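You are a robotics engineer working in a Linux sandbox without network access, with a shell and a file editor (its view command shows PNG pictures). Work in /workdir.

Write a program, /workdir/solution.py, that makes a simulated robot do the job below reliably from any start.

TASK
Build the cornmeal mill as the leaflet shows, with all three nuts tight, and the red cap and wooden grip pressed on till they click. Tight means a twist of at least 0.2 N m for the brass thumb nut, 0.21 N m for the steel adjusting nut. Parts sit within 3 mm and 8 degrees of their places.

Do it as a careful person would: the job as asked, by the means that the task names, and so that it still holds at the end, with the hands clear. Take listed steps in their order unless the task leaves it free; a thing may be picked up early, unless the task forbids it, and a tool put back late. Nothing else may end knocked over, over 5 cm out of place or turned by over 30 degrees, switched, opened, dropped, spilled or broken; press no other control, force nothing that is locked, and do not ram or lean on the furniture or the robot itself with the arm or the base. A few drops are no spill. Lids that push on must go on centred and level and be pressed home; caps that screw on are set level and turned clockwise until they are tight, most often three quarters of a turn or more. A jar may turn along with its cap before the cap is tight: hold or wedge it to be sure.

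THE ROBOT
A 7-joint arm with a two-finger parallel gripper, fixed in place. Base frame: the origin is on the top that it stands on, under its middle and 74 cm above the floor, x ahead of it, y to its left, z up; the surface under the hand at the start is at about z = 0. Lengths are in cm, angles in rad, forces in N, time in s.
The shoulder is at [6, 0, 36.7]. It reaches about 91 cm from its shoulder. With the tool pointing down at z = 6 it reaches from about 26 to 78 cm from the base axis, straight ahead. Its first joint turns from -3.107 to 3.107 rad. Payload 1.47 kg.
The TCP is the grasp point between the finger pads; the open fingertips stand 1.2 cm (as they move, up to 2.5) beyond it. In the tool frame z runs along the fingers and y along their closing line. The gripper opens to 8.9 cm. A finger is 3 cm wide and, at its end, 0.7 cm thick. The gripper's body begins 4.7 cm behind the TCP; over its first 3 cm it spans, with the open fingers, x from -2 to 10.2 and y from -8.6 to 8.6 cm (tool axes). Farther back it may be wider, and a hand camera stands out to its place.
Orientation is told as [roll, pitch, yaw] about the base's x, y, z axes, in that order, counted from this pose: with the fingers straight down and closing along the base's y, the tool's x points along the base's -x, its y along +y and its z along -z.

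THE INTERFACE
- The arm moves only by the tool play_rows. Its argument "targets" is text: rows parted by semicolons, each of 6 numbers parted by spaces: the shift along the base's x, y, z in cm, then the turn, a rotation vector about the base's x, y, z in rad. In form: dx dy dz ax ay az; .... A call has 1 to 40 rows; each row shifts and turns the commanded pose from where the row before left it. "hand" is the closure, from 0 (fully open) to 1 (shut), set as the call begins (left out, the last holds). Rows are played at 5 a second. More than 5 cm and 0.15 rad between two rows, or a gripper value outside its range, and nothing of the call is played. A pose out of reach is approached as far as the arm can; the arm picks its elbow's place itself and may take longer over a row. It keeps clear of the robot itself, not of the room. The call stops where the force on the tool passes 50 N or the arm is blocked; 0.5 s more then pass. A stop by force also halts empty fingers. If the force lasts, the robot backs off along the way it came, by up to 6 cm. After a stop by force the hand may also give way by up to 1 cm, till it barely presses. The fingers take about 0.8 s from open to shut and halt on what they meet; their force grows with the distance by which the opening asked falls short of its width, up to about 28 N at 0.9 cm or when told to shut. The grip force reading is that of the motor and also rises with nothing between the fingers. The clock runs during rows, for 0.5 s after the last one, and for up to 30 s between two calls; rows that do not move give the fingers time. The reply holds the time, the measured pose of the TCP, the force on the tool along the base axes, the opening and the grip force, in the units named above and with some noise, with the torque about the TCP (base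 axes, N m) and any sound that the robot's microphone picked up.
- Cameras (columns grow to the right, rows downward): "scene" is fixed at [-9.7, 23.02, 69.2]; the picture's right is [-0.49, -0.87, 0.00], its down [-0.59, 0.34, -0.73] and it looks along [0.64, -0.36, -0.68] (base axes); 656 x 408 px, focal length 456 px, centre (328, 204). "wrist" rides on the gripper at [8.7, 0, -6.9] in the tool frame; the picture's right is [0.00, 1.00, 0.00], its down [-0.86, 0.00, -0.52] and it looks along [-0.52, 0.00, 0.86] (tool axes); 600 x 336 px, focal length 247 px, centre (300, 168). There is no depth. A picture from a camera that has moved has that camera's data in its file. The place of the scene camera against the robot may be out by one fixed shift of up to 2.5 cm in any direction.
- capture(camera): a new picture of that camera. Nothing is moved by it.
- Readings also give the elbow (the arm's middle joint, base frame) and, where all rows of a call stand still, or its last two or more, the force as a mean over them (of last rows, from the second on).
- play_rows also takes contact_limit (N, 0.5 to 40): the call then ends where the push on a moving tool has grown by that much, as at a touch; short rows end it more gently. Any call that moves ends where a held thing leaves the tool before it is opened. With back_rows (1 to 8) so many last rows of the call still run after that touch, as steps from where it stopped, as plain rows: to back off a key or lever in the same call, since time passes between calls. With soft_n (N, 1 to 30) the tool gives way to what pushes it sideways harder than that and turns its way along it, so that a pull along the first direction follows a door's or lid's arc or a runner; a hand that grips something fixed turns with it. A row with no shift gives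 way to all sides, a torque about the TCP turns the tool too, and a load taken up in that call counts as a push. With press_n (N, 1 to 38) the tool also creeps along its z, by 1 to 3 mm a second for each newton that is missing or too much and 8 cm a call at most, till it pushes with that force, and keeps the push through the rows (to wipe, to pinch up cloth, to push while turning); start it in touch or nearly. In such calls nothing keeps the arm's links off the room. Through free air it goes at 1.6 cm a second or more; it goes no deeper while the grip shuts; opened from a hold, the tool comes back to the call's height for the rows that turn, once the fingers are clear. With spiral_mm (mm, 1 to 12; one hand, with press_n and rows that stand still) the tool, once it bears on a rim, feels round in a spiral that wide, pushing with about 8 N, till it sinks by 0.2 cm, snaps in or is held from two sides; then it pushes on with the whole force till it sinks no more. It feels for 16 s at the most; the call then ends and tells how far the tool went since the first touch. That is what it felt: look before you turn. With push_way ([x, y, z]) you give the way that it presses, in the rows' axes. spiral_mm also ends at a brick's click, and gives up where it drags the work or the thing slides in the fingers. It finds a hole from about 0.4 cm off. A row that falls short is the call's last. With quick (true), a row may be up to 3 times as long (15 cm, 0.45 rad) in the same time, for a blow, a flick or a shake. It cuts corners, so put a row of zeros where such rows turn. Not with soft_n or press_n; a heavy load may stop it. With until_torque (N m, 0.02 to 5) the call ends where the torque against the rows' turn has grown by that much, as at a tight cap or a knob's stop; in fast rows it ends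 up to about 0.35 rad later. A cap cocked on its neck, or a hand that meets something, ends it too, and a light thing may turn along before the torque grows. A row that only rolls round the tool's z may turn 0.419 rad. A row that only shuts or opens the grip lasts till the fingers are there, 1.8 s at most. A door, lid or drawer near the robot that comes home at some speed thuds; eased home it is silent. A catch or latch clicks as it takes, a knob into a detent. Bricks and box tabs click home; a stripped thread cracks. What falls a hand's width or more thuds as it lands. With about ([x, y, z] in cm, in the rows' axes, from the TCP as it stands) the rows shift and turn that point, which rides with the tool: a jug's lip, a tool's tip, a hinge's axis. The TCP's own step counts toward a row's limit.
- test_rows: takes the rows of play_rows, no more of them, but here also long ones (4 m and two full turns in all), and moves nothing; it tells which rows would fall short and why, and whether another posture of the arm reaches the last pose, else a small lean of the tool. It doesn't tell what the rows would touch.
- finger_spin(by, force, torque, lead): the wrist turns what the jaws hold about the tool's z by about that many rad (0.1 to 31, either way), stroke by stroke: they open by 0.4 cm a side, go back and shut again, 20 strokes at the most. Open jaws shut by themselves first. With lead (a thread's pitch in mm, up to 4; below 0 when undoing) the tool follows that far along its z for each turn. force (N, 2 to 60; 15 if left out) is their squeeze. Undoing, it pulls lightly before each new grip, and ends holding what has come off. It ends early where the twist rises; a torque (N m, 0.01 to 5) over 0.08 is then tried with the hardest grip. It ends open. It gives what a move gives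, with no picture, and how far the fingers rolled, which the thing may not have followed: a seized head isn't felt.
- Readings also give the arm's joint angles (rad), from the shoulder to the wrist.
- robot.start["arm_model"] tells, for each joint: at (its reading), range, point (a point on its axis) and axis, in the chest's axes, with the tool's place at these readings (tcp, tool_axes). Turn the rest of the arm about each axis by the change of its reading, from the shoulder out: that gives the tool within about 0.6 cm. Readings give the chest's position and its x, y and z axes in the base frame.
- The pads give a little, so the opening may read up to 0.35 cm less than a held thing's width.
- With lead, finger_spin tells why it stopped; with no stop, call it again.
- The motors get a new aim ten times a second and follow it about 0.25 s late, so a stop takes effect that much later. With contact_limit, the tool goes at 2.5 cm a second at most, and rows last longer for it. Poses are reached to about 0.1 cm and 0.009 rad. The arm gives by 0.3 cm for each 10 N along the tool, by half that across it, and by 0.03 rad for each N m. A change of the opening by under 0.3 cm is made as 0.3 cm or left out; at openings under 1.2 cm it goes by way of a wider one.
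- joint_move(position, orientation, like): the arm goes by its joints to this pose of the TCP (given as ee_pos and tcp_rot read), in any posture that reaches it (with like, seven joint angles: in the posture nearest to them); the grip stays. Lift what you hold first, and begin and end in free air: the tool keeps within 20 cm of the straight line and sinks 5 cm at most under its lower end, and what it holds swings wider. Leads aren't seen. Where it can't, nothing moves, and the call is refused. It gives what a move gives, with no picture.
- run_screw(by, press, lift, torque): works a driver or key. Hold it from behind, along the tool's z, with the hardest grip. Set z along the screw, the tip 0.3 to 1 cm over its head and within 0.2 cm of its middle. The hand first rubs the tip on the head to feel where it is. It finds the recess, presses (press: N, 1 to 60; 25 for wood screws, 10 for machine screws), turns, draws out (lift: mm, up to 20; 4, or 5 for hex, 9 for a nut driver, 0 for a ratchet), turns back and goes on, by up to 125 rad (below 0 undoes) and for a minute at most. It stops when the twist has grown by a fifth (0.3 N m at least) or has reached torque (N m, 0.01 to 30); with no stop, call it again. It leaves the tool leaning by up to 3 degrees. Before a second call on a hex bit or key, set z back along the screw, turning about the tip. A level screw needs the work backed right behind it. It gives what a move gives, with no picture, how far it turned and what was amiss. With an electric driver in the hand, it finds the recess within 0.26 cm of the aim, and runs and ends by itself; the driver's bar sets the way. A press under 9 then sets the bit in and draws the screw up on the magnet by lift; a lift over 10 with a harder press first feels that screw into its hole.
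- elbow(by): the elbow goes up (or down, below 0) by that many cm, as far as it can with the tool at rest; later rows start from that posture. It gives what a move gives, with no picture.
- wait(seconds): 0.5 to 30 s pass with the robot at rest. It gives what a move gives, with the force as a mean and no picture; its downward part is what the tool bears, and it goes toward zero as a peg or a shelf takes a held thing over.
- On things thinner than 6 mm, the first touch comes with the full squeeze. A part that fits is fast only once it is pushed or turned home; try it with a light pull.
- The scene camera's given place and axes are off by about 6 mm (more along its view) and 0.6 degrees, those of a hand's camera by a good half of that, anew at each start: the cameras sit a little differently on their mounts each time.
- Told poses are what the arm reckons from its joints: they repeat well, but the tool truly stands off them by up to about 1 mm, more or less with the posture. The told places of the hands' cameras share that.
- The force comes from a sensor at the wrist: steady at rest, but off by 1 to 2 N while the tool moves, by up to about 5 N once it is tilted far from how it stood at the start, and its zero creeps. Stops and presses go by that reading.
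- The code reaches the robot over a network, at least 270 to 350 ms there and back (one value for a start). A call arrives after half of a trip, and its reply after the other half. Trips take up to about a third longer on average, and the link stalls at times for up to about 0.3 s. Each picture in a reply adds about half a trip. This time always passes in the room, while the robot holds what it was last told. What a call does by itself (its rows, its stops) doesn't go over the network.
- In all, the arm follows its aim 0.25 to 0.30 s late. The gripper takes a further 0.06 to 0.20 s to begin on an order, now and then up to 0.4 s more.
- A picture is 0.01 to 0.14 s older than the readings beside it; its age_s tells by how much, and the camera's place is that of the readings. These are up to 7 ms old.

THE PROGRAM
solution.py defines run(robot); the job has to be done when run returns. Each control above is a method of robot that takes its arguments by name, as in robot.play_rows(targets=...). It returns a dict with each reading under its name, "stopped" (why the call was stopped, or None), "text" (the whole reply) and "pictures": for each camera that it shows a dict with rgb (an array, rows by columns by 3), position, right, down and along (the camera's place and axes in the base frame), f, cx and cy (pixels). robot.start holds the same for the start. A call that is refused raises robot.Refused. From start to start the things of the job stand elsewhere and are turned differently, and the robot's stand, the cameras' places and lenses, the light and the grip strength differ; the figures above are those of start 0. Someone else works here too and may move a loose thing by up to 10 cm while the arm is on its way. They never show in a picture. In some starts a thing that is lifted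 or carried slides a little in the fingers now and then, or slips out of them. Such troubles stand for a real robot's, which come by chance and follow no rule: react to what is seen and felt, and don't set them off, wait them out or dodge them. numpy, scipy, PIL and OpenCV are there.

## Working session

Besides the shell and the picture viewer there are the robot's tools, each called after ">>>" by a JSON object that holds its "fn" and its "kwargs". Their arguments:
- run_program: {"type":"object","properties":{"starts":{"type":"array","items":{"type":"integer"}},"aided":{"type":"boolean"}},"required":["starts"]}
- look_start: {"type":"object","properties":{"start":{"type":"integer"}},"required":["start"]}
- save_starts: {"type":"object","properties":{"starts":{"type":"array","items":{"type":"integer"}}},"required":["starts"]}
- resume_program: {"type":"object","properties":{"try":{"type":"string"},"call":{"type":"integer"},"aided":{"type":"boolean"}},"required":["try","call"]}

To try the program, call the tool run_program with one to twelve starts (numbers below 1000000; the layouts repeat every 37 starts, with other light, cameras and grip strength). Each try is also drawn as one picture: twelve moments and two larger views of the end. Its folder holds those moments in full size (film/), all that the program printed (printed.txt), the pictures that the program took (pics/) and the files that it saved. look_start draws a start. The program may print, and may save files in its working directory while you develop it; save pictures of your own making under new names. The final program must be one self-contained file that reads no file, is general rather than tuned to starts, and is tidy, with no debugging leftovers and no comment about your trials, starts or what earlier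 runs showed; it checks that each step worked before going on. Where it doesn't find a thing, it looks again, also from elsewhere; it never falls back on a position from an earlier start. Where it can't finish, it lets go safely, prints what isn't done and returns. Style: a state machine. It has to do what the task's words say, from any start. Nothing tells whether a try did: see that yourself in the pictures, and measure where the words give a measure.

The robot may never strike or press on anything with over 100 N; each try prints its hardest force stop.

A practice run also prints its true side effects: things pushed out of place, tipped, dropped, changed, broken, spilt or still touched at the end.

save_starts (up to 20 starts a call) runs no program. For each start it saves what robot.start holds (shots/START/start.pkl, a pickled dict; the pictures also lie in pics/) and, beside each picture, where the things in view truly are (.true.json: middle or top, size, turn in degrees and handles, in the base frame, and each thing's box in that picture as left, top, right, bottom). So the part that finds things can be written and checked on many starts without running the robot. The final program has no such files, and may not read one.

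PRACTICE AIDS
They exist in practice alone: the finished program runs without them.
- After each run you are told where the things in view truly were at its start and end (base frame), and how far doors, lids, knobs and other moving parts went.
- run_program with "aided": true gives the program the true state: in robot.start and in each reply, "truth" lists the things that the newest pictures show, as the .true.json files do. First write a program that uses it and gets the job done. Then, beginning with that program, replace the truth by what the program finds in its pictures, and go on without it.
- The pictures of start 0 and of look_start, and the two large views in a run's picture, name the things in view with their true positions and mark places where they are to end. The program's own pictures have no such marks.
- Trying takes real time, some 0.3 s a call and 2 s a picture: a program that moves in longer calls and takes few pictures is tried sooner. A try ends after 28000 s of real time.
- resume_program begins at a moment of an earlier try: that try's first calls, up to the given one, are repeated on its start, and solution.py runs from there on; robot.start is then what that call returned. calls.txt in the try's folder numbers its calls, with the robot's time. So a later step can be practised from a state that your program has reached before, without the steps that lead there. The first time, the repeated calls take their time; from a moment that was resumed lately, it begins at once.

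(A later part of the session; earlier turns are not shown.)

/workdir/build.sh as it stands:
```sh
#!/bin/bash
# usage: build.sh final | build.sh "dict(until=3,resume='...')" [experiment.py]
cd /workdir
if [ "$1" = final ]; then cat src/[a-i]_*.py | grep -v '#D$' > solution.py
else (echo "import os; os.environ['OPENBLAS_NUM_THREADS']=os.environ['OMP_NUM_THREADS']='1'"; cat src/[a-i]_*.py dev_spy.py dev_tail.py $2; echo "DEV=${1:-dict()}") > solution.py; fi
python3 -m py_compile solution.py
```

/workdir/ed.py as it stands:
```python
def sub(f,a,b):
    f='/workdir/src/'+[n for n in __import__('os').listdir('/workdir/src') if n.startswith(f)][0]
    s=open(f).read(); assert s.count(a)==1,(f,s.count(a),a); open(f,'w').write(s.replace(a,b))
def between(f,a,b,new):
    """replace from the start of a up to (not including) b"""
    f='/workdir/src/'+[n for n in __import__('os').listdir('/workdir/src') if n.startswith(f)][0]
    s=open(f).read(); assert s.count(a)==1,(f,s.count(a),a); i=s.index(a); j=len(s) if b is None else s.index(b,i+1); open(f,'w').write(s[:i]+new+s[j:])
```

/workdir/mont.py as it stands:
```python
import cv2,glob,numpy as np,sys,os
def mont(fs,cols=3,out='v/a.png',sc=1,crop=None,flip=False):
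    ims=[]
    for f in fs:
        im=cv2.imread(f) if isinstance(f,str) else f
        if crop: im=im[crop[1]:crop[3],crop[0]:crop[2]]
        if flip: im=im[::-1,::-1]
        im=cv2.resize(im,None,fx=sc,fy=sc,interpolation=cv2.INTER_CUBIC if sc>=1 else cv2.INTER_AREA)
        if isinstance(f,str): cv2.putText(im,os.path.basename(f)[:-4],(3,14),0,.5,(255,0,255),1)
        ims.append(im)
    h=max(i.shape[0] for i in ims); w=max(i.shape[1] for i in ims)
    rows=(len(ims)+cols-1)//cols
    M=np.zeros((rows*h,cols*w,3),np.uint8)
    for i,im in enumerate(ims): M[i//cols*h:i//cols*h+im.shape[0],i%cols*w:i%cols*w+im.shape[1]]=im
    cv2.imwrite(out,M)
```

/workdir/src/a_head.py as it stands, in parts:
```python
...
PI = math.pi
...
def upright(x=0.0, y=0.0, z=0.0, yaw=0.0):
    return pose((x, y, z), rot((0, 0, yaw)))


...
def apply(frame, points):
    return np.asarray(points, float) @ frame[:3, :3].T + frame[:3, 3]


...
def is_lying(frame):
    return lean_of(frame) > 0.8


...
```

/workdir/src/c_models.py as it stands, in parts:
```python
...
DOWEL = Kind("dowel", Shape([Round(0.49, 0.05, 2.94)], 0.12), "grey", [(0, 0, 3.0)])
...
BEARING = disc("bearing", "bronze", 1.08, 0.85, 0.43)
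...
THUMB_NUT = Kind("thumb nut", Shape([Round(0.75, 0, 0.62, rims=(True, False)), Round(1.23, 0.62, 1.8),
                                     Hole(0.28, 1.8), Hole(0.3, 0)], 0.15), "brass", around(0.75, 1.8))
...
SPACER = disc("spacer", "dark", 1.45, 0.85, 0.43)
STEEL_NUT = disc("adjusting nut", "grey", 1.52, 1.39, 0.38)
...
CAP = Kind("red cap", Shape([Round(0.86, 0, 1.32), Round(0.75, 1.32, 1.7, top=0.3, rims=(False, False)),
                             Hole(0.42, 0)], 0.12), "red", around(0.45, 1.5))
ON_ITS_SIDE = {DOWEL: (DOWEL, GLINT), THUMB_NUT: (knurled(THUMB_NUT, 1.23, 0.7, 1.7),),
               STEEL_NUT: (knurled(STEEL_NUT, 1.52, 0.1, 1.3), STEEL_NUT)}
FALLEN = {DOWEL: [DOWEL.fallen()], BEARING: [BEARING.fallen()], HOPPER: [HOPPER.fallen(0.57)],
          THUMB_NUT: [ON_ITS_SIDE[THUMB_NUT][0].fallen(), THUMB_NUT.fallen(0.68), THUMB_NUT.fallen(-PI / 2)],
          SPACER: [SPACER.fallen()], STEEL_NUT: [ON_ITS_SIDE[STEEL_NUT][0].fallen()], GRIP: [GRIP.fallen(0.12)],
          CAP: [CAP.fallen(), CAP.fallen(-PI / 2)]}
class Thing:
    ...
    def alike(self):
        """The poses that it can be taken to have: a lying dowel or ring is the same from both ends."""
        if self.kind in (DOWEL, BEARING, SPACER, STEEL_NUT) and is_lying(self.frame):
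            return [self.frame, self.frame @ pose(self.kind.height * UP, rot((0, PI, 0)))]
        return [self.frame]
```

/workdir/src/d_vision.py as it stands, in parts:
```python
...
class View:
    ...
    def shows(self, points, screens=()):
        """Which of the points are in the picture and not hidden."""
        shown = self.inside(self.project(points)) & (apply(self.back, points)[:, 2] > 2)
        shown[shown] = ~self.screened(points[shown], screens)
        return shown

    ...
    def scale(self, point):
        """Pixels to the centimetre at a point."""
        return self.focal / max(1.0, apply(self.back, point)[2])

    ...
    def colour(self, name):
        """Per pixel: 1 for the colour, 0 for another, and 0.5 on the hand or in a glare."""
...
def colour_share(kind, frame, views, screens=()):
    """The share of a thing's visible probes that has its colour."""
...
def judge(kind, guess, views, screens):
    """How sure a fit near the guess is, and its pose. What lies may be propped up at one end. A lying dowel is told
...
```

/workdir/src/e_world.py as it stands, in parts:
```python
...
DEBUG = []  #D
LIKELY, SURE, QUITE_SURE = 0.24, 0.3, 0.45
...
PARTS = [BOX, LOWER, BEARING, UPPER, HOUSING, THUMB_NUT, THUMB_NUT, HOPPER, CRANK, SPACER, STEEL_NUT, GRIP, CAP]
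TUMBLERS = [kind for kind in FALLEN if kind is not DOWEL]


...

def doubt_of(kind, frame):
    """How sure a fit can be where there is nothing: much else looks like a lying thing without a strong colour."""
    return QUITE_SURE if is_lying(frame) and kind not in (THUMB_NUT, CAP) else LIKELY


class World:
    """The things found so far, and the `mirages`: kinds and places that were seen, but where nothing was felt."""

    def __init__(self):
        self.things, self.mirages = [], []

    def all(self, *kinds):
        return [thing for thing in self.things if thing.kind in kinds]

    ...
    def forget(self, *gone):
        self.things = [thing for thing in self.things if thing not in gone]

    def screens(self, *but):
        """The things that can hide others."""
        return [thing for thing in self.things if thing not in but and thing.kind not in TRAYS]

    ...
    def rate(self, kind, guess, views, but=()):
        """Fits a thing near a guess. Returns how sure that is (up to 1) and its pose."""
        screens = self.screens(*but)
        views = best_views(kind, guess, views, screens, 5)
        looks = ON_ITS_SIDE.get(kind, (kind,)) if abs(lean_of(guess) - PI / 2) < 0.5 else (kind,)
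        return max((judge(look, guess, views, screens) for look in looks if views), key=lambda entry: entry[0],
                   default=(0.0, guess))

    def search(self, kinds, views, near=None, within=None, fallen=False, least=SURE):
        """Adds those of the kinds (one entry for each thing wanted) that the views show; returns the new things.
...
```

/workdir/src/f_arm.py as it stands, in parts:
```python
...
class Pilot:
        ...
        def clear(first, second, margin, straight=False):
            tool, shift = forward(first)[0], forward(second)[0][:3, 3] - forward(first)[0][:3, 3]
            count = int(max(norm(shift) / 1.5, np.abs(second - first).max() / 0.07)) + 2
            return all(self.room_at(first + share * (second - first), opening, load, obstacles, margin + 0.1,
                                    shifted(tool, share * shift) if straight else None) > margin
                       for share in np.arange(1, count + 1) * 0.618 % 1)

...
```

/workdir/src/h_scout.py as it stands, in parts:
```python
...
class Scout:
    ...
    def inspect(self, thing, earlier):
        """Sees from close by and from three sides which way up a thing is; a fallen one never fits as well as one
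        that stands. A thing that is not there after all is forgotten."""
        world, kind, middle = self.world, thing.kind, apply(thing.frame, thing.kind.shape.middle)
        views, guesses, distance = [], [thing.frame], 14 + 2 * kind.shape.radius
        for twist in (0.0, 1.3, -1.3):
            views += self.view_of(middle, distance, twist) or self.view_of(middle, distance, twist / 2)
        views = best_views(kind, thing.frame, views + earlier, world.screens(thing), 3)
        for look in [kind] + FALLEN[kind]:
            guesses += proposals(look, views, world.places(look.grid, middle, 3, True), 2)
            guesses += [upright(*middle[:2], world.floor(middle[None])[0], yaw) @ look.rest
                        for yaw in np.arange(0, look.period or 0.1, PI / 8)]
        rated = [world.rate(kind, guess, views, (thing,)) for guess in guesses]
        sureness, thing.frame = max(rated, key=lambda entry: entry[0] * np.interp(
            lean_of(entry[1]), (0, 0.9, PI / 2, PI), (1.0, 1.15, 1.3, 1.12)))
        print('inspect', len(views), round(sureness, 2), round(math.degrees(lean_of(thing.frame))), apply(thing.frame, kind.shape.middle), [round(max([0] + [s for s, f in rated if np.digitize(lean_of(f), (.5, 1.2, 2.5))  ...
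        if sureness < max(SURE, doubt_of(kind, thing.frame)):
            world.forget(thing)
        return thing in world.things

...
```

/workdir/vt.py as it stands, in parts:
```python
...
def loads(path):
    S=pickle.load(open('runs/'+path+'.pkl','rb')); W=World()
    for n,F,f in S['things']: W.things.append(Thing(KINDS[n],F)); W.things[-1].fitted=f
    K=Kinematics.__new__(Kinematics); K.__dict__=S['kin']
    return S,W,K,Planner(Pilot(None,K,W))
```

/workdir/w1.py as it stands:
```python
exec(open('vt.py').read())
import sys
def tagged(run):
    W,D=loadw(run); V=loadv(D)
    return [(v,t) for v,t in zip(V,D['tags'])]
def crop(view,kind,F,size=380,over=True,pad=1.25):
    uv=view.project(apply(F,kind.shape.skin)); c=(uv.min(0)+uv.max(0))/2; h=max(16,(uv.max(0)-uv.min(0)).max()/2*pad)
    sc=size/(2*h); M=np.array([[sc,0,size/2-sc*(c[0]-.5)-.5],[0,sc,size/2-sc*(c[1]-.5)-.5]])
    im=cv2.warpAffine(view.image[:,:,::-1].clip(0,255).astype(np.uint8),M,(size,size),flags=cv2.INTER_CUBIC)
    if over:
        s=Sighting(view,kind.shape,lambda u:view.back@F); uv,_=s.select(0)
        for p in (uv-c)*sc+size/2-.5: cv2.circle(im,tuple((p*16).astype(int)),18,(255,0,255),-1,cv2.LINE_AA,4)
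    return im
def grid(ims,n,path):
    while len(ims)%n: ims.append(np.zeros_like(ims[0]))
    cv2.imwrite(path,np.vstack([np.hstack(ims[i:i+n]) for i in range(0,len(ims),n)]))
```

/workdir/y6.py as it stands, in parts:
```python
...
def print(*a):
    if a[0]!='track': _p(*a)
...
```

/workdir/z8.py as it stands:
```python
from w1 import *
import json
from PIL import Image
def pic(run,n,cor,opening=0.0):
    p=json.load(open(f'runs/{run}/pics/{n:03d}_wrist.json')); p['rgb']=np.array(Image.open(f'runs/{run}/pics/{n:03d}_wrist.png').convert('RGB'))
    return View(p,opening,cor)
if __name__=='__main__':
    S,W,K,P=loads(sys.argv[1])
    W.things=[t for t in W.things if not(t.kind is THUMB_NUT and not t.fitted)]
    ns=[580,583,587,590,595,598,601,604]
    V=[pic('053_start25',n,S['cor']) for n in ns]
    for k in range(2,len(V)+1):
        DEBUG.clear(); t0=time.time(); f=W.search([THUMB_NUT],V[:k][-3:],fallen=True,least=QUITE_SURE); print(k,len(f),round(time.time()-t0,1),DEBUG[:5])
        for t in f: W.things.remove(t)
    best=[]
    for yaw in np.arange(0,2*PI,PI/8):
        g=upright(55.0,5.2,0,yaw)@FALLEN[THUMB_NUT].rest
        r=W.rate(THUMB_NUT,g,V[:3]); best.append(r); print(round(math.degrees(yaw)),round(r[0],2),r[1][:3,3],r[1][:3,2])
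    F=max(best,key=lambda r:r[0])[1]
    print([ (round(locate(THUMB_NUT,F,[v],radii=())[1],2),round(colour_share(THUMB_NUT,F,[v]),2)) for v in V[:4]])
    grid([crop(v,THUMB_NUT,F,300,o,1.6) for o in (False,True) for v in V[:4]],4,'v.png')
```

```bash
cd /workdir; grep -h -E "########|inspect|^[a-z_]+: " runs/062_start5/log.txt runs/062_start7/log.txt | cut -c1-130
```

```text
######## TEST bearing
######## DROPPED bearing 0 [26.562 42.282  1.48 ]
inspect 3 0.37 90 [63.506 27.956  1.08 ] [0.21, 0, 0.37, 0]
inspect 3 0.52 90 [25.883 41.954  1.48 ] [0.22, 0, 0.52, 0]
drag: the bearing was out of reach
inspect 3 0.86 0 [25.039 40.622  0.825] [0.86, 0, 0.31, 0]
######## RETAKEN bearing 1 ('bronze bearing', array([0.04, 0.  , 0.08]), 180)
######## TEST adjusting nut
######## DROPPED adjusting nut 0 [78.981 26.437  1.92 ]
inspect 3 0.31 0 [34.98  47.937  1.095] [0.31, 0, 0.22, 0]
drag: the adjusting nut can't be reached
inspect 3 0.21 90 [47.658 38.046  7.7  ] [0.05, 0, 0.21, 0]
inspect 3 0.18 90 [47.645 38.098  7.7  ] [0.07, 0, 0.18, 0]
inspect 3 0.3 89 [ 64.88  -18.283   1.525] [0.13, 0, 0.3, 0]
seek: the adjusting nut is not in sight
inspect 3 0.24 90 [47.789 38.128  7.7  ] [0.09, 0, 0.24, 0]
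inspect 3 0.21 90 [47.807 38.104  7.7  ] [0.09, 0, 0.21, 0]
inspect 3 0.53 90 [35.087 30.105  1.92 ] [0.12, 0, 0.53, 0]
drag: the adjusting nut can't be reached
inspect 3 0.26 90 [31.695 45.031  1.92 ] [0.25, 0, 0.26, 0]
inspect 3 0.31 90 [34.717 50.249  1.52 ] [0.29, 0, 0.31, 0]
inspect 3 0.3 0 [34.995 47.921  1.095] [0.3, 0, 0.21, 0]
drag: the adjusting nut can't be reached
inspect 3 0.22 90 [47.643 37.893  7.7  ] [0.09, 0, 0.22, 0]
inspect 3 0.2 90 [47.759 38.091  7.7  ] [0.08, 0, 0.2, 0]
inspect 3 0.26 90 [ 64.213 -19.133   1.52 ] [0.16, 0, 0.26, 0]
inspect 3 0.39 85 [ 18.927 -31.99    1.561] [0.11, 0, 0.39, 0]
seek: the adjusting nut is not in sight
######## FAILED adjusting nut 9 
######## TEST spacer
######## DROPPED spacer 0 [78.711 26.437  1.85 ]
inspect 3 0.72 90 [76.276 36.914  1.85 ] [0.17, 0, 0.72, 0]
drag: the spacer was out of reach
inspect 3 0.68 90 [76.467 35.627  1.85 ] [0.26, 0, 0.68, 0]
drag: the spacer was out of reach
inspect 3 0.92 0 [74.556 34.433  0.825] [0.92, 0, 0.16, 0]
######## RETAKEN spacer 2 ('black spacer', array([ 0.07, -0.05,  0.05]), 180)
######## TEST bearing
######## DROPPED bearing 0 [ 71.756 -44.32    1.48 ]
inspect 3 0.87 0 [ 72.606 -44.301   0.825] [0.87, 0, 0.16, 0]
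######## RETAKEN bearing 0 ('bronze bearing', array([ 0.02, -0.06,  0.07]), 0)
######## TEST adjusting nut
approach: there is no clear way
######## DROPPED adjusting nut 0 [40.351  7.198  1.92 ]
inspect 3 0.84 0 [26.949 -2.851  1.095] [0.84, 0, 0.16, 0]
######## RETAKEN adjusting nut 1 ('steel adjusting nut', array([ 0.09, -0.03,  0.05]), 0)
######## TEST spacer
######## DROPPED spacer 0 [29.085 -1.621  1.85 ]
inspect 3 0.71 90 [29.059 -2.33   1.85 ] [0.39, 0, 0.71, 0]
inspect 3 0.82 0 [43.306  0.869  0.825] [0.82, 0, 0.21, 0]
######## RETAKEN spacer 0 ('black spacer', array([ 0.05, -0.03,  0.06]), 180)
```

```bash
cd /workdir && export OMP_NUM_THREADS=1 OPENBLAS_NUM_THREADS=1; cat vt.py; awk '/DROPPED adjusting/{f=1} f' runs/062_start5/log.txt | grep -E "capture|==|saved|inspect" | head -20 | tr '\n' ' '; ls runs/062_start5 | tr '\n' ' '
```

```text
import pickle,glob,time,sys
exec(''.join(open(f).read() for f in sorted(glob.glob('src/[a-g]_*.py'))))
from mont import mont
np.set_printoptions(suppress=True,precision=3,linewidth=150)
def load(s):
    sh,T=pickle.load(open(f'runs/009_start{s}/shots.pkl','rb'))
    return [(t,View(p,o,np.eye(4))) for t,p,o in sh],T
def tframe(t):
    a=np.radians(t['yaw']); F=upright(t['centre'][0],t['centre'][1],t['foot_top_z'][0],a)
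    off={'cornmeal mill base':(0,1.75),'meal scoop box':(0,1.15),'green crank':(-3.4,0)}.get(t['name'],(0,0))
    return F@upright(*off)
def draw(view,items,sc=1,box=None):
    im=view.image[:,:,::-1].clip(0,255).astype(np.uint8)
    x0,y0,x1,y1=box or (0,0,600,336)
    im=cv2.resize(im[y0:y1,x0:x1],None,fx=sc,fy=sc,interpolation=cv2.INTER_CUBIC)
    for shape,F in items:
        s=Sighting(view,shape,lambda u:inv(view.camera)@F,bare=not shape.solids); uv,_=s.select(0)
        for p in (uv-[x0,y0])*sc-.5: cv2.circle(im,tuple((p*16).astype(int)),13,(255,0,255),-1,cv2.LINE_AA,4)
    return im
def gridpts(g,z=0):
    x,y=np.meshgrid(np.arange(0,95,g),np.arange(-60,62,g)); P=np.c_[x.ravel(),y.ravel(),np.full(x.size,z)]
    return P[np.hypot(P[:,0]-6,P[:,1])<92]
NAMES={'cornmeal mill base':BASE,'meal scoop box':BOX,'steel dowel':DOWEL,'lower grinding burr':LOWER,'bronze bearing':BEARING,'upper grinding burr':UPPER,'green burr housing':HOUSING,'cream hopper':HOPPER,'green crank':CRANK,'black spacer':SPACER,'brass thumb nut':THUMB_NUT,'steel adjusting nut':STEEL_NUT,'red spindle cap':CAP,'wooden crank grip':GRIP,'mill leaflet':LEAFLET,'speckled enamel tray':GREY_TRAY,'pale yellow enamel tray':YELLOW_TRAY}
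def err(kind,F,T):
    c=[tframe(t) for t in T if NAMES.get(t['name']) is kind]
    if kind is LEAFLET: c=[f@upright(0,-9.65) for f in c]
    if kind is RACK:
        d=[tframe(t)[:3,3] for t in T if 'dowel' in t['name']]; c=[upright(*(d[0]+d[1])/2,math.atan2(*(d[1]-d[0])[1::-1]))]
    if not c: return 99,0
    G=min(c,key=lambda G:norm(G[:2,3]-F[:2,3]))
    return round(norm(G[:2,3]-F[:2,3]),2), round(math.degrees(wrap(yaw_of(F)-yaw_of(G),kind.period))) if kind.period else 0
KINDS={k.name:k for k in list(NAMES.values())+[RACK]}
def loadw(d):
    D=pickle.load(open(f'runs/{d}/survey.pkl','rb')); W=World(); W.things=[Thing(KINDS[n],F) for n,F in D['world']]
    return W,D
def loadv(D): return [View(p,o,D['cor']) for p,o in D['pics']]
def loads(path):
    S=pickle.load(open('runs/'+path+'.pkl','rb')); W=World()
    for n,F,f in S['things']: W.things.append(Thing(KINDS[n],F)); W.things[-1].fitted=f
    K=Kinematics.__new__(Kinematics); K.__dict__=S['kin']
    return S,W,K,Planner(Pilot(None,K,W))
== recover adjusting nut == choose adjusting nut saved 255 cpu 74 == seek adjusting nut saved 255 cpu 74   #259 capture   #264 capture   #268 capture   #273 capture   #279 capture inspect 3 0.31 0 [34.98  47.937  1.095] [0.31, 0, 0.22, 0] == choose adjusting nut saved 279 cpu 80 == drag adjusting nut == seek adjusting nut saved 279 cpu 85   #285 capture   #289 capture   #293 capture   #296 capture calls.txt film film.png log.txt pics printed.txt solution.py st_175.pkl st_186.pkl st_203.pkl st_252.pkl st_255.pkl st_279.pkl st_383.pkl st_465.pkl st_52.pkl st_527.pkl st_674.pkl st_677.pkl st_694.pkl st_703.pkl st_726.pkl st_735.pkl st_751.pkl st_87.pkl st_90.pkl survey.pkl 
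```

```bash
cd /workdir && export OMP_NUM_THREADS=1 OPENBLAS_NUM_THREADS=1; cat > z16.py <<'E'
from z8 import *
run='062_start5'; S,W,K,P=loads(run+'/st_255'); cor=S['cor']; k=STEEL_NUT
import os
ns=sorted(int(f[:-10]) for f in os.listdir(f'runs/{run}/pics') if f.endswith('_wrist.png')); ns=[n for n in ns if 255<n<268]; print(ns)
V=[pic(run,n,cor) for n in ns]
DEBUG.clear(); f=W.search([k],V[:2],fallen=True,least=LIKELY); print(DEBUG); W.forget(*f)
for look in ON_ITS_SIDE[k]:
    r=sorted(((*judge(look,upright(78.3+dx,25.8+dy,.4,yaw)@FALLEN[k][0].rest,V[:2],[]),yaw) for yaw in np.arange(8)*PI/8 for dx in (-.5,0,.5) for dy in (-.5,0,.5)),key=lambda e:-e[0]); print([round(e[0],2) for e in r[:10]],apply(r[0][1],k.shape.middle),r[0][1][:3,2])
F=r[0][1]; grid([crop(v,k,F,300,o,1.6) for o in (False,True) for v in V[:2]],4,'v.png')
print([(round(W.rate(k,F,[v])[0],2),round(colour_share(k,F,[v]),2)) for v in V])
E
python3 z16.py
```

```text
[260]
[('adjusting nut', 0.69, [21.3, 24.0], 0, False, False), ('adjusting nut', 0.4, [21.0, 23.5], 70, True, False), ('adjusting nut', 0.36, [21.5, 24.9], 71, True, False), ('adjusting nut', 0.35, [29.7, 43.0], 29, True, False), ('adjusting nut', 0.22, [33.9, 43.9], -90, True, False), ('adjusting nut', 0.17, [34.2, 44.9], 0, False, False), ('adjusting nut', 0.15, [34.7, 47.3], 0, False, True), ('adjusting nut', 0.0, [33.2, 44.0], 0, False, False)]
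[0.0, 0.0, 0.0, 0.0, 0.0, 0.0, 0.0, 0.0, 0.0, 0.0] [77.8  25.3   1.92] [1. 0. 0.]
[0.0, 0.0, 0.0, 0.0, 0.0, 0.0, 0.0, 0.0, 0.0, 0.0] [77.8  25.3   1.92] [1. 0. 0.]
[(0.0, 0.5)]
```

View /workdir/v.png

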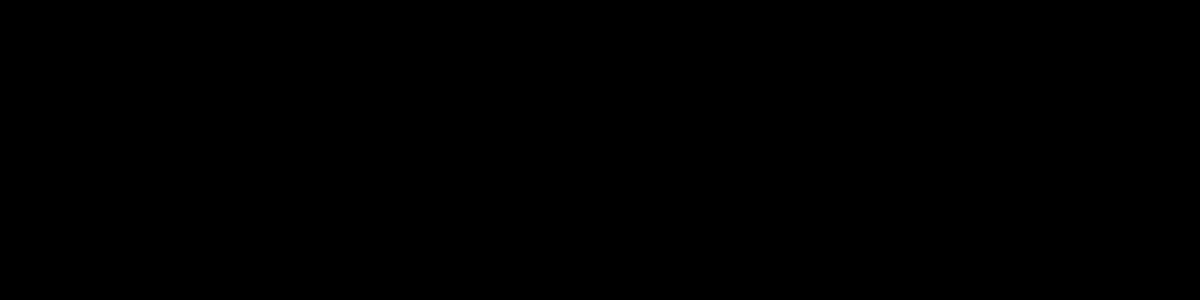

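```bash
cd /workdir && awk '/DROPPED adjusting/{f=1} f' runs/062_start5/log.txt | sed -n 1,24p | cut -c1-200; ls runs/062_start5/pics | grep png | sed -n 60,80p | tr '\n' ' '; grep -n "def viewpoint" -A26 src/f_arm.py
```

```text
######## DROPPED adjusting nut 0 [78.981 26.437  1.92 ]
== recover adjusting nut
  #255 t510.3 play_rows {targets: (8, [0.0, 0.0, 7.78, 0.0, 0.0, 0.0]), contact_limit: 8} -> [73.67, 26.49, 13.98] [-0.002, -0.667, -0.001] F [0.5, -0.8, -1.2] M [0.1, -0.06, 0.06] o 0.0 22.4    
== choose adjusting nut
saved 255 cpu 74
== seek adjusting nut
saved 255 cpu 74
  #256 t512.0 play_rows {targets: (4, [0.0, 0.0, 0.0, 0.0, 0.0, 0.0]), hand: 1.0} -> [73.69, 26.49, 14.01] [0.0, -0.668, -0.003] F [0.7, -0.8, -1.3] M [0.1, -0.05, 0.07] o 0.0 22.9    
  #257 t515.8 joint_move {like: [0.35, 0.75, -0.0, 1.73, -0.0, 0.15, 0.0]} -> [71.26, 23.57, 13.98] [0.0, 0.498, -2.796] F [1.3, -0.7, -1.0] M [0.12, 0.1, 0.07] o 0.0 23.1 [0.351, 0.754, -0.003, 1.731
  #258 t517.2 wait {seconds: 0.5} -> [71.26, 23.56, 13.97] [0.002, 0.498, -2.794] F [1.2, -0.8, -0.9] M [0.13, 0.1, 0.07] o 0.0 22.4    
  #259 capture
  #260 t520.0 play_rows {targets: (5, [0.04, -0.111, 12.059, -0.002, 0.002, -0.003])} -> [71.26, 23.51, 26.03] [0.002, 0.498, -2.794] F [0.7, -1.1, -0.7] M [0.16, 0.05, 0.08] o 0.0 23.0    
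  #261 t522.8 joint_move {like: [0.95, 0.04, -0.05, 2.31, -0.73, 0.6, 1.48]} -> [40.69, 36.18, 26.08] [0.0, 0.499, -3.136] F [0.6, -0.9, -1.1] M [0.12, -0.01, 0.06] o 0.0 23.1 [0.89, 0.037, 0.019, 2.3
  #262 t524.0 play_rows {targets: (1, [-0.0, -0.0, -2.086, 0.0, 0.0, 0.0])} -> [40.62, 36.24, 24.0] [0.002, 0.499, -3.135] F [0.5, -0.8, -1.1] M [0.12, -0.02, 0.06] o 0.0 22.6    
  #263 t525.4 wait {seconds: 0.5} -> [40.61, 36.24, 24.01] [0.002, 0.499, -3.135] F [0.4, -0.8, -1.3] M [0.12, -0.05, 0.06] o 0.0 22.5    
  #264 capture
  #265 t529.6 joint_move {like: [1.02, 0.31, -0.0, 2.44, -0.0, -0.11, 0.0]} -> [33.36, 44.89, 16.29] [0.002, 0.499, -2.115] F [0.6, -0.9, -1.0] M [0.17, 0.07, 0.07] o 0.0 22.7 [1.023, 0.307, -0.01, 2.
  #266 t530.9 play_rows {targets: (1, [0.008, 0.013, -2.976, 0.0, 0.0, 0.0])} -> [33.45, 44.96, 13.38] [0.002, 0.499, -2.117] F [0.2, -0.4, -1.0] M [0.11, -0.02, 0.02] o 0.0 23.1    
  #267 t532.3 wait {seconds: 0.5} -> [33.44, 44.95, 13.4] [0.002, 0.499, -2.117] F [0.3, -0.5, -1.0] M [0.13, 0.0, 0.03] o 0.0 23.3    
  #268 capture
  #269 t534.4 play_rows {targets: (2, [0.133, -0.024, 3.0, -0.001, -0.002, -0.001])} -> [33.51, 44.94, 16.38] [0.002, 0.499, -2.117] F [0.6, -0.6, -1.0] M [0.14, 0.05, 0.05] o 0.0 22.6    
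  #270 t537.9 joint_move {like: [0.63, 0.5, 0.2, 1.93, 0.59, 0.78, -1.96]} -> [37.43, 45.42, 16.41] [0.004, 0.497, -0.815] F [1.2, -0.9, -0.9] M [0.15, 0.21, 0.01] o 0.0 22.4 [0.62, 0.503, 0.215, 1.92
  #271 t539.1 play_rows {targets: (1, [-0.0, 0.0, -3.0, 0.0, 0.0, 0.0])} -> [37.35, 45.28, 13.39] [0.002, 0.497, -0.815] F [0.8, -1.0, -0.8] M [0.18, 0.15, -0.02] o 0.0 23.0    
  #272 t540.5 wait {seconds: 0.5} -> [37.35, 45.3, 13.43] [0.004, 0.497, -0.815] F [0.8, -1.0, -0.8] M [0.17, 0.14, -0.02] o 0.0 22.7    
329_wrist.png 333_wrist.png 337_wrist.png 340_wrist.png 346_wrist.png 349_wrist.png 353_wrist.png 358_wrist.png 364_wrist.png 370_wrist.png 376_wrist.png 381_wrist.png 387_wrist.png 393_wrist.png 396_wrist.png 399_wrist.png 402_wrist.png 405_wrist.png 409_wrist.png 414_wrist.png 417_wrist.png 297:    def viewpoint(self, point, distance, twist=0.0, tilt=0.5, roll=0.0, aside=0.0, above=0.0):
298-        """A pose, with its posture, from which the camera looks at a point; or None if it is not free."""
299-        axes = hand_axes(bearing(point) + PI + twist, tilt, roll)
300-        mount = axes @ CAMERA_MOUNT[:3]
301-        target = pose(point - mount @ [aside, -above, distance, 1], axes)
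302-        joints = self.kinematics.solve(target, wrist=HANDY_WRIST)
303-        if joints is None or self.room_at(joints, WIDEST, None, self.obstacles()) < 2.5:
304-            return None
305-        return target, joints
306-
307-
```

```bash
cd /workdir && export OMP_NUM_THREADS=1 OPENBLAS_NUM_THREADS=1; cat > z16.py <<'E'
from z8 import *
run='062_start5'; S,W,K,P=loads(run+'/st_255'); cor=S['cor']; k=STEEL_NUT
import os
ns=sorted(int(f[:-10]) for f in os.listdir(f'runs/{run}/pics') if f.endswith('_wrist.png')); ns=[n for n in ns if 250<n<680]
A={n:pic(run,n,cor) for n in ns}; p=np.array([[78.3,25.8,2]]); ns=[n for n in ns if A[n].shows(p,W.screens())[0] and A[n].scale(p[0])>5.5]; print([(n,round(A[n].scale(p[0]),1)) for n in ns])
V=[A[n] for n in ns][:4]
DEBUG.clear(); f=W.search([k],V[:1],fallen=True,least=LIKELY); print(DEBUG); W.forget(*f)
for look in ON_ITS_SIDE[k]:
    r=sorted(((*judge(look,upright(78.3+dx,25.8+dy,.4,yaw)@FALLEN[k][0].rest,V,[]),yaw) for yaw in np.arange(8)*PI/8 for dx in (-.5,0,.5) for dy in (-.5,0,.5)),key=lambda e:-e[0]); print([round(e[0],2) for e in r[:10]],apply(r[0][1],k.shape.middle),r[0][1][:3,2])
F=r[0][1]; grid([crop(v,k,F,250,o,1.6) for o in (False,True) for v in V],len(V),'v.png')
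print([(round(W.rate(k,F,[v])[0],2),round(colour_share(k,F,[v]),2)) for v in V])
E
python3 z16.py
```

```text
[(289, np.float64(17.6)), (301, np.float64(11.2)), (346, np.float64(7.7)), (353, np.float64(7.4)), (358, np.float64(8.5)), (376, np.float64(8.6)), (402, np.float64(5.5)), (455, np.float64(7.7)), (462, np.float64(7.4)), (467, np.float64(8.5)), (484, np.float64(8.5)), (568, np.float64(7.7)), (606, np.float64(7.7)), (613, np.float64(7.4)), (618, np.float64(8.5)), (635, np.float64(8.5)), (662, np.float64(5.5))]
[('adjusting nut', 0.3, [92.2, -2.6], 0, False, True), ('adjusting nut', 0.27, [97.4, -3.5], 0, False, False), ('adjusting nut', 0.26, [98.8, -3.0], 0, False, False), ('adjusting nut', 0.26, [96.1, -2.9], 0, False, False), ('adjusting nut', 0.17, [84.3, 16.5], 75, True, False), ('adjusting nut', 0.14, [100.3, 9.4], 154, True, False), ('adjusting nut', 0.14, [99.3, 10.4], -70, True, False), ('adjusting nut', 0.05, [99.9, 10.9], -169, True, False)]
[0.29, 0.29, 0.29, 0.29, 0.29, 0.29, 0.29, 0.29, 0.29, 0.29] [78.311 25.818  1.92 ] [-0.998  0.063  0.   ]
[0.31, 0.31, 0.31, 0.31, 0.31, 0.31, 0.31, 0.31, 0.31, 0.31] [78.313 25.79   1.92 ] [ 0.998 -0.065 -0.   ]
[(0.09, 0.08), (0.42, 0.84), (0.49, 0.91), (0.47, 0.5)]
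```

View /workdir/v.png

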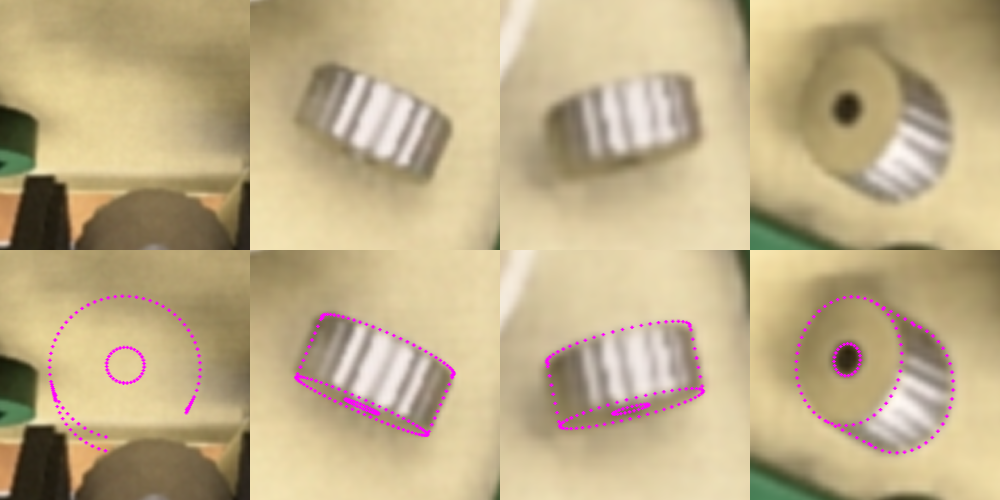

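```bash
cd /workdir && cat > e1.py <<'E'
exec(open('ed.py').read())
between('e','def doubt_of','class World','''def doubt_of(kind, frame):
    """How sure a fit can be where there is nothing: much else looks like a lying thing without a strong colour."""
    if not is_lying(frame) or kind in COLOURFUL:
        return LIKELY
    return SURE if kind in DISCS else QUITE_SURE


''')
sub('e','TUMBLERS = [kind for kind in FALLEN if kind is not DOWEL]','TUMBLERS = [kind for kind in FALLEN if kind is not DOWEL]\nCOLOURFUL = (THUMB_NUT, CAP)')
sub('c','ON_ITS_SIDE = {','DISCS = (BEARING, SPACER, STEEL_NUT)\nON_ITS_SIDE = {')
sub('c','if self.kind in (DOWEL, BEARING, SPACER, STEEL_NUT) and','if self.kind in (DOWEL, *DISCS) and')
sub('c','a lying dowel or ring is','a lying dowel or disc is')
sub('h','if sureness < max(SURE, doubt_of(kind, thing.frame)):','if sureness < (SURE if kind in COLOURFUL else QUITE_SURE):')
E
python3 e1.py; grep -n "doubt_of" src/*; ./build.sh "dict(drops=(12,4,12),save=('seek',),seed=2)" x4.py
```

```text
src/e_world.py:21:def doubt_of(kind, frame):
src/e_world.py:99:            if sureness > max(least, doubt_of(kind, frame)) and kind in wanted and free:
```

>>> {"fn": "run_program", "kwargs": {"starts": [5,8], "aided": true}}

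```text
start 5: the program ran to its end; ended at 1676 s after 854 calls; force stops 0; side effects: none; picture: runs/063_start5/film.png
truly, at the start (base frame, cm): cornmeal mill base middle [48.4, 34.5, 10.3], turned 0.0 degrees; meal scoop box middle [30.8, 26.6, 1.8], turned 0.0 degrees; steel dowel middle [21.0, 45.5, 2.2], turned 0.0 degrees; lower grinding burr middle [16.5, 37.5, 1.3], turned 0.0 degrees; bronze bearing middle [24.0, 37.5, 0.9], turned 0.0 degrees; upper grinding burr middle [31.2, 43.0, 4.7], turned 0.0 degrees; green burr housing middle [76.4, 42.7, 3.3], turned -6.0 degrees; cream hopper middle [83.1, 31.5, 2.5], turned -6.0 degrees; green crank middle [79.1, 21.5, 2.2], turned -180.0 degrees; black spacer middle [21.0, 23.6, 0.9], turned -12.0 degrees; brass thumb nut middle [16.0, 30.0, 1.3], turned 0.0 degrees; brass thumb nut middle [23.0, 30.0, 1.3], turned 0.0 degrees; steel adjusting nut middle [25.9, 13.5, 0.7], turned 33.0 degrees; red spindle cap middle [68.3, 25.9, 1.3], turned -6.0 degrees; wooden crank grip middle [70.0, 33.3, 2.8], turned -6.0 degrees
truly, at the end (base frame, cm): cornmeal mill base middle [48.4, 34.5, 10.3], turned 0.0 degrees; meal scoop box middle [30.8, 26.6, 1.8], turned 0.0 degrees; steel dowel middle [16.0, 45.5, 2.2], turned 0.0 degrees; steel dowel middle [21.0, 45.5, 2.2], turned 0.0 degrees; lower grinding burr middle [16.0, 37.7, 1.3], turned -2.0 degrees; bronze bearing middle [23.9, 37.7, 1.5], turned 76.0 degrees; upper grinding burr middle [31.2, 43.0, 4.7], turned 0.0 degrees; green burr housing middle [76.4, 42.7, 3.3], turned -6.0 degrees; cream hopper middle [83.1, 31.5, 2.5], turned -6.0 degrees; green crank middle [79.1, 21.5, 2.2], turned -180.0 degrees; black spacer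 middle [21.0, 23.6, 0.9], turned -12.0 degrees; brass thumb nut middle [16.0, 30.0, 1.3], turned 0.0 degrees; brass thumb nut middle [23.0, 30.0, 1.3], turned 0.0 degrees; steel adjusting nut middle [27.8, 40.1, 1.1], turned -6.0 degrees; red spindle cap middle [68.3, 25.9, 1.3], turned -6.0 degrees; wooden crank grip middle [70.0, 33.3, 2.8], turned -6.0 degrees

start 8: the program ran to its end; ended at 1553 s after 781 calls; force stops 1, the hardest at 50 N; side effects: none; picture: runs/063_start8/film.png
truly, at the start (base frame, cm): cornmeal mill base middle [49.7, 29.0, 10.3], turned 6.0 degrees; meal scoop box middle [30.8, 21.6, 1.8], turned 0.0 degrees; steel dowel middle [16.0, 40.5, 2.2], turned 0.0 degrees; steel dowel middle [21.0, 40.5, 2.2], turned 0.0 degrees; lower grinding burr middle [16.5, 32.5, 1.3], turned 0.0 degrees; bronze bearing middle [24.0, 32.5, 0.9], turned 0.0 degrees; upper grinding burr middle [31.2, 38.0, 4.7], turned 0.0 degrees; green burr housing middle [74.5, 39.0, 3.3], turned 0.0 degrees; cream hopper middle [82.2, 28.5, 2.5], turned 0.0 degrees; green crank middle [74.0, 5.9, 1.8], turned -54.0 degrees; black spacer middle [24.7, 8.1, 0.5], turned 89.0 degrees; brass thumb nut middle [16.0, 25.0, 1.3], turned 0.0 degrees; brass thumb nut middle [23.0, 25.0, 1.3], turned 0.0 degrees; steel adjusting nut middle [22.0, 17.2, 1.1], turned 127.0 degrees; red spindle cap middle [68.0, 21.5, 1.3], turned 0.0 degrees; wooden crank grip middle [69.0, 29.0, 2.8], turned 0.0 degrees
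truly, at the end (base frame, cm): cornmeal mill base middle [49.7, 29.0, 10.3], turned 6.0 degrees; meal scoop box middle [30.8, 21.6, 1.8], turned 0.0 degrees; steel dowel middle [16.0, 40.5, 2.2], turned 0.0 degrees; steel dowel middle [21.0, 40.5, 2.2], turned 0.0 degrees; lower grinding burr middle [16.5, 32.5, 1.3], turned 0.0 degrees; bronze bearing middle [24.3, 33.1, 0.9], turned -46.0 degrees; upper grinding burr middle [31.2, 38.0, 4.7], turned 0.0 degrees; green burr housing middle [74.5, 39.0, 3.3], turned 0.0 degrees; cream hopper middle [82.2, 28.5, 2.5], turned 0.0 degrees; green crank middle [74.0, 5.9, 1.8], turned -54.0 degrees; black spacer middle [24.7, 8.1, 0.5], turned 89.0 degrees; brass thumb nut middle [16.0, 25.0, 1.3], turned 0.0 degrees; brass thumb nut middle [23.0, 25.0, 1.3], turned 0.0 degrees; steel adjusting nut middle [32.4, 31.0, 1.1], turned -134.0 degrees; red spindle cap middle [68.0, 21.5, 1.3], turned 0.0 degrees; wooden crank grip middle [69.0, 29.0, 2.8], turned 0.0 degrees
```

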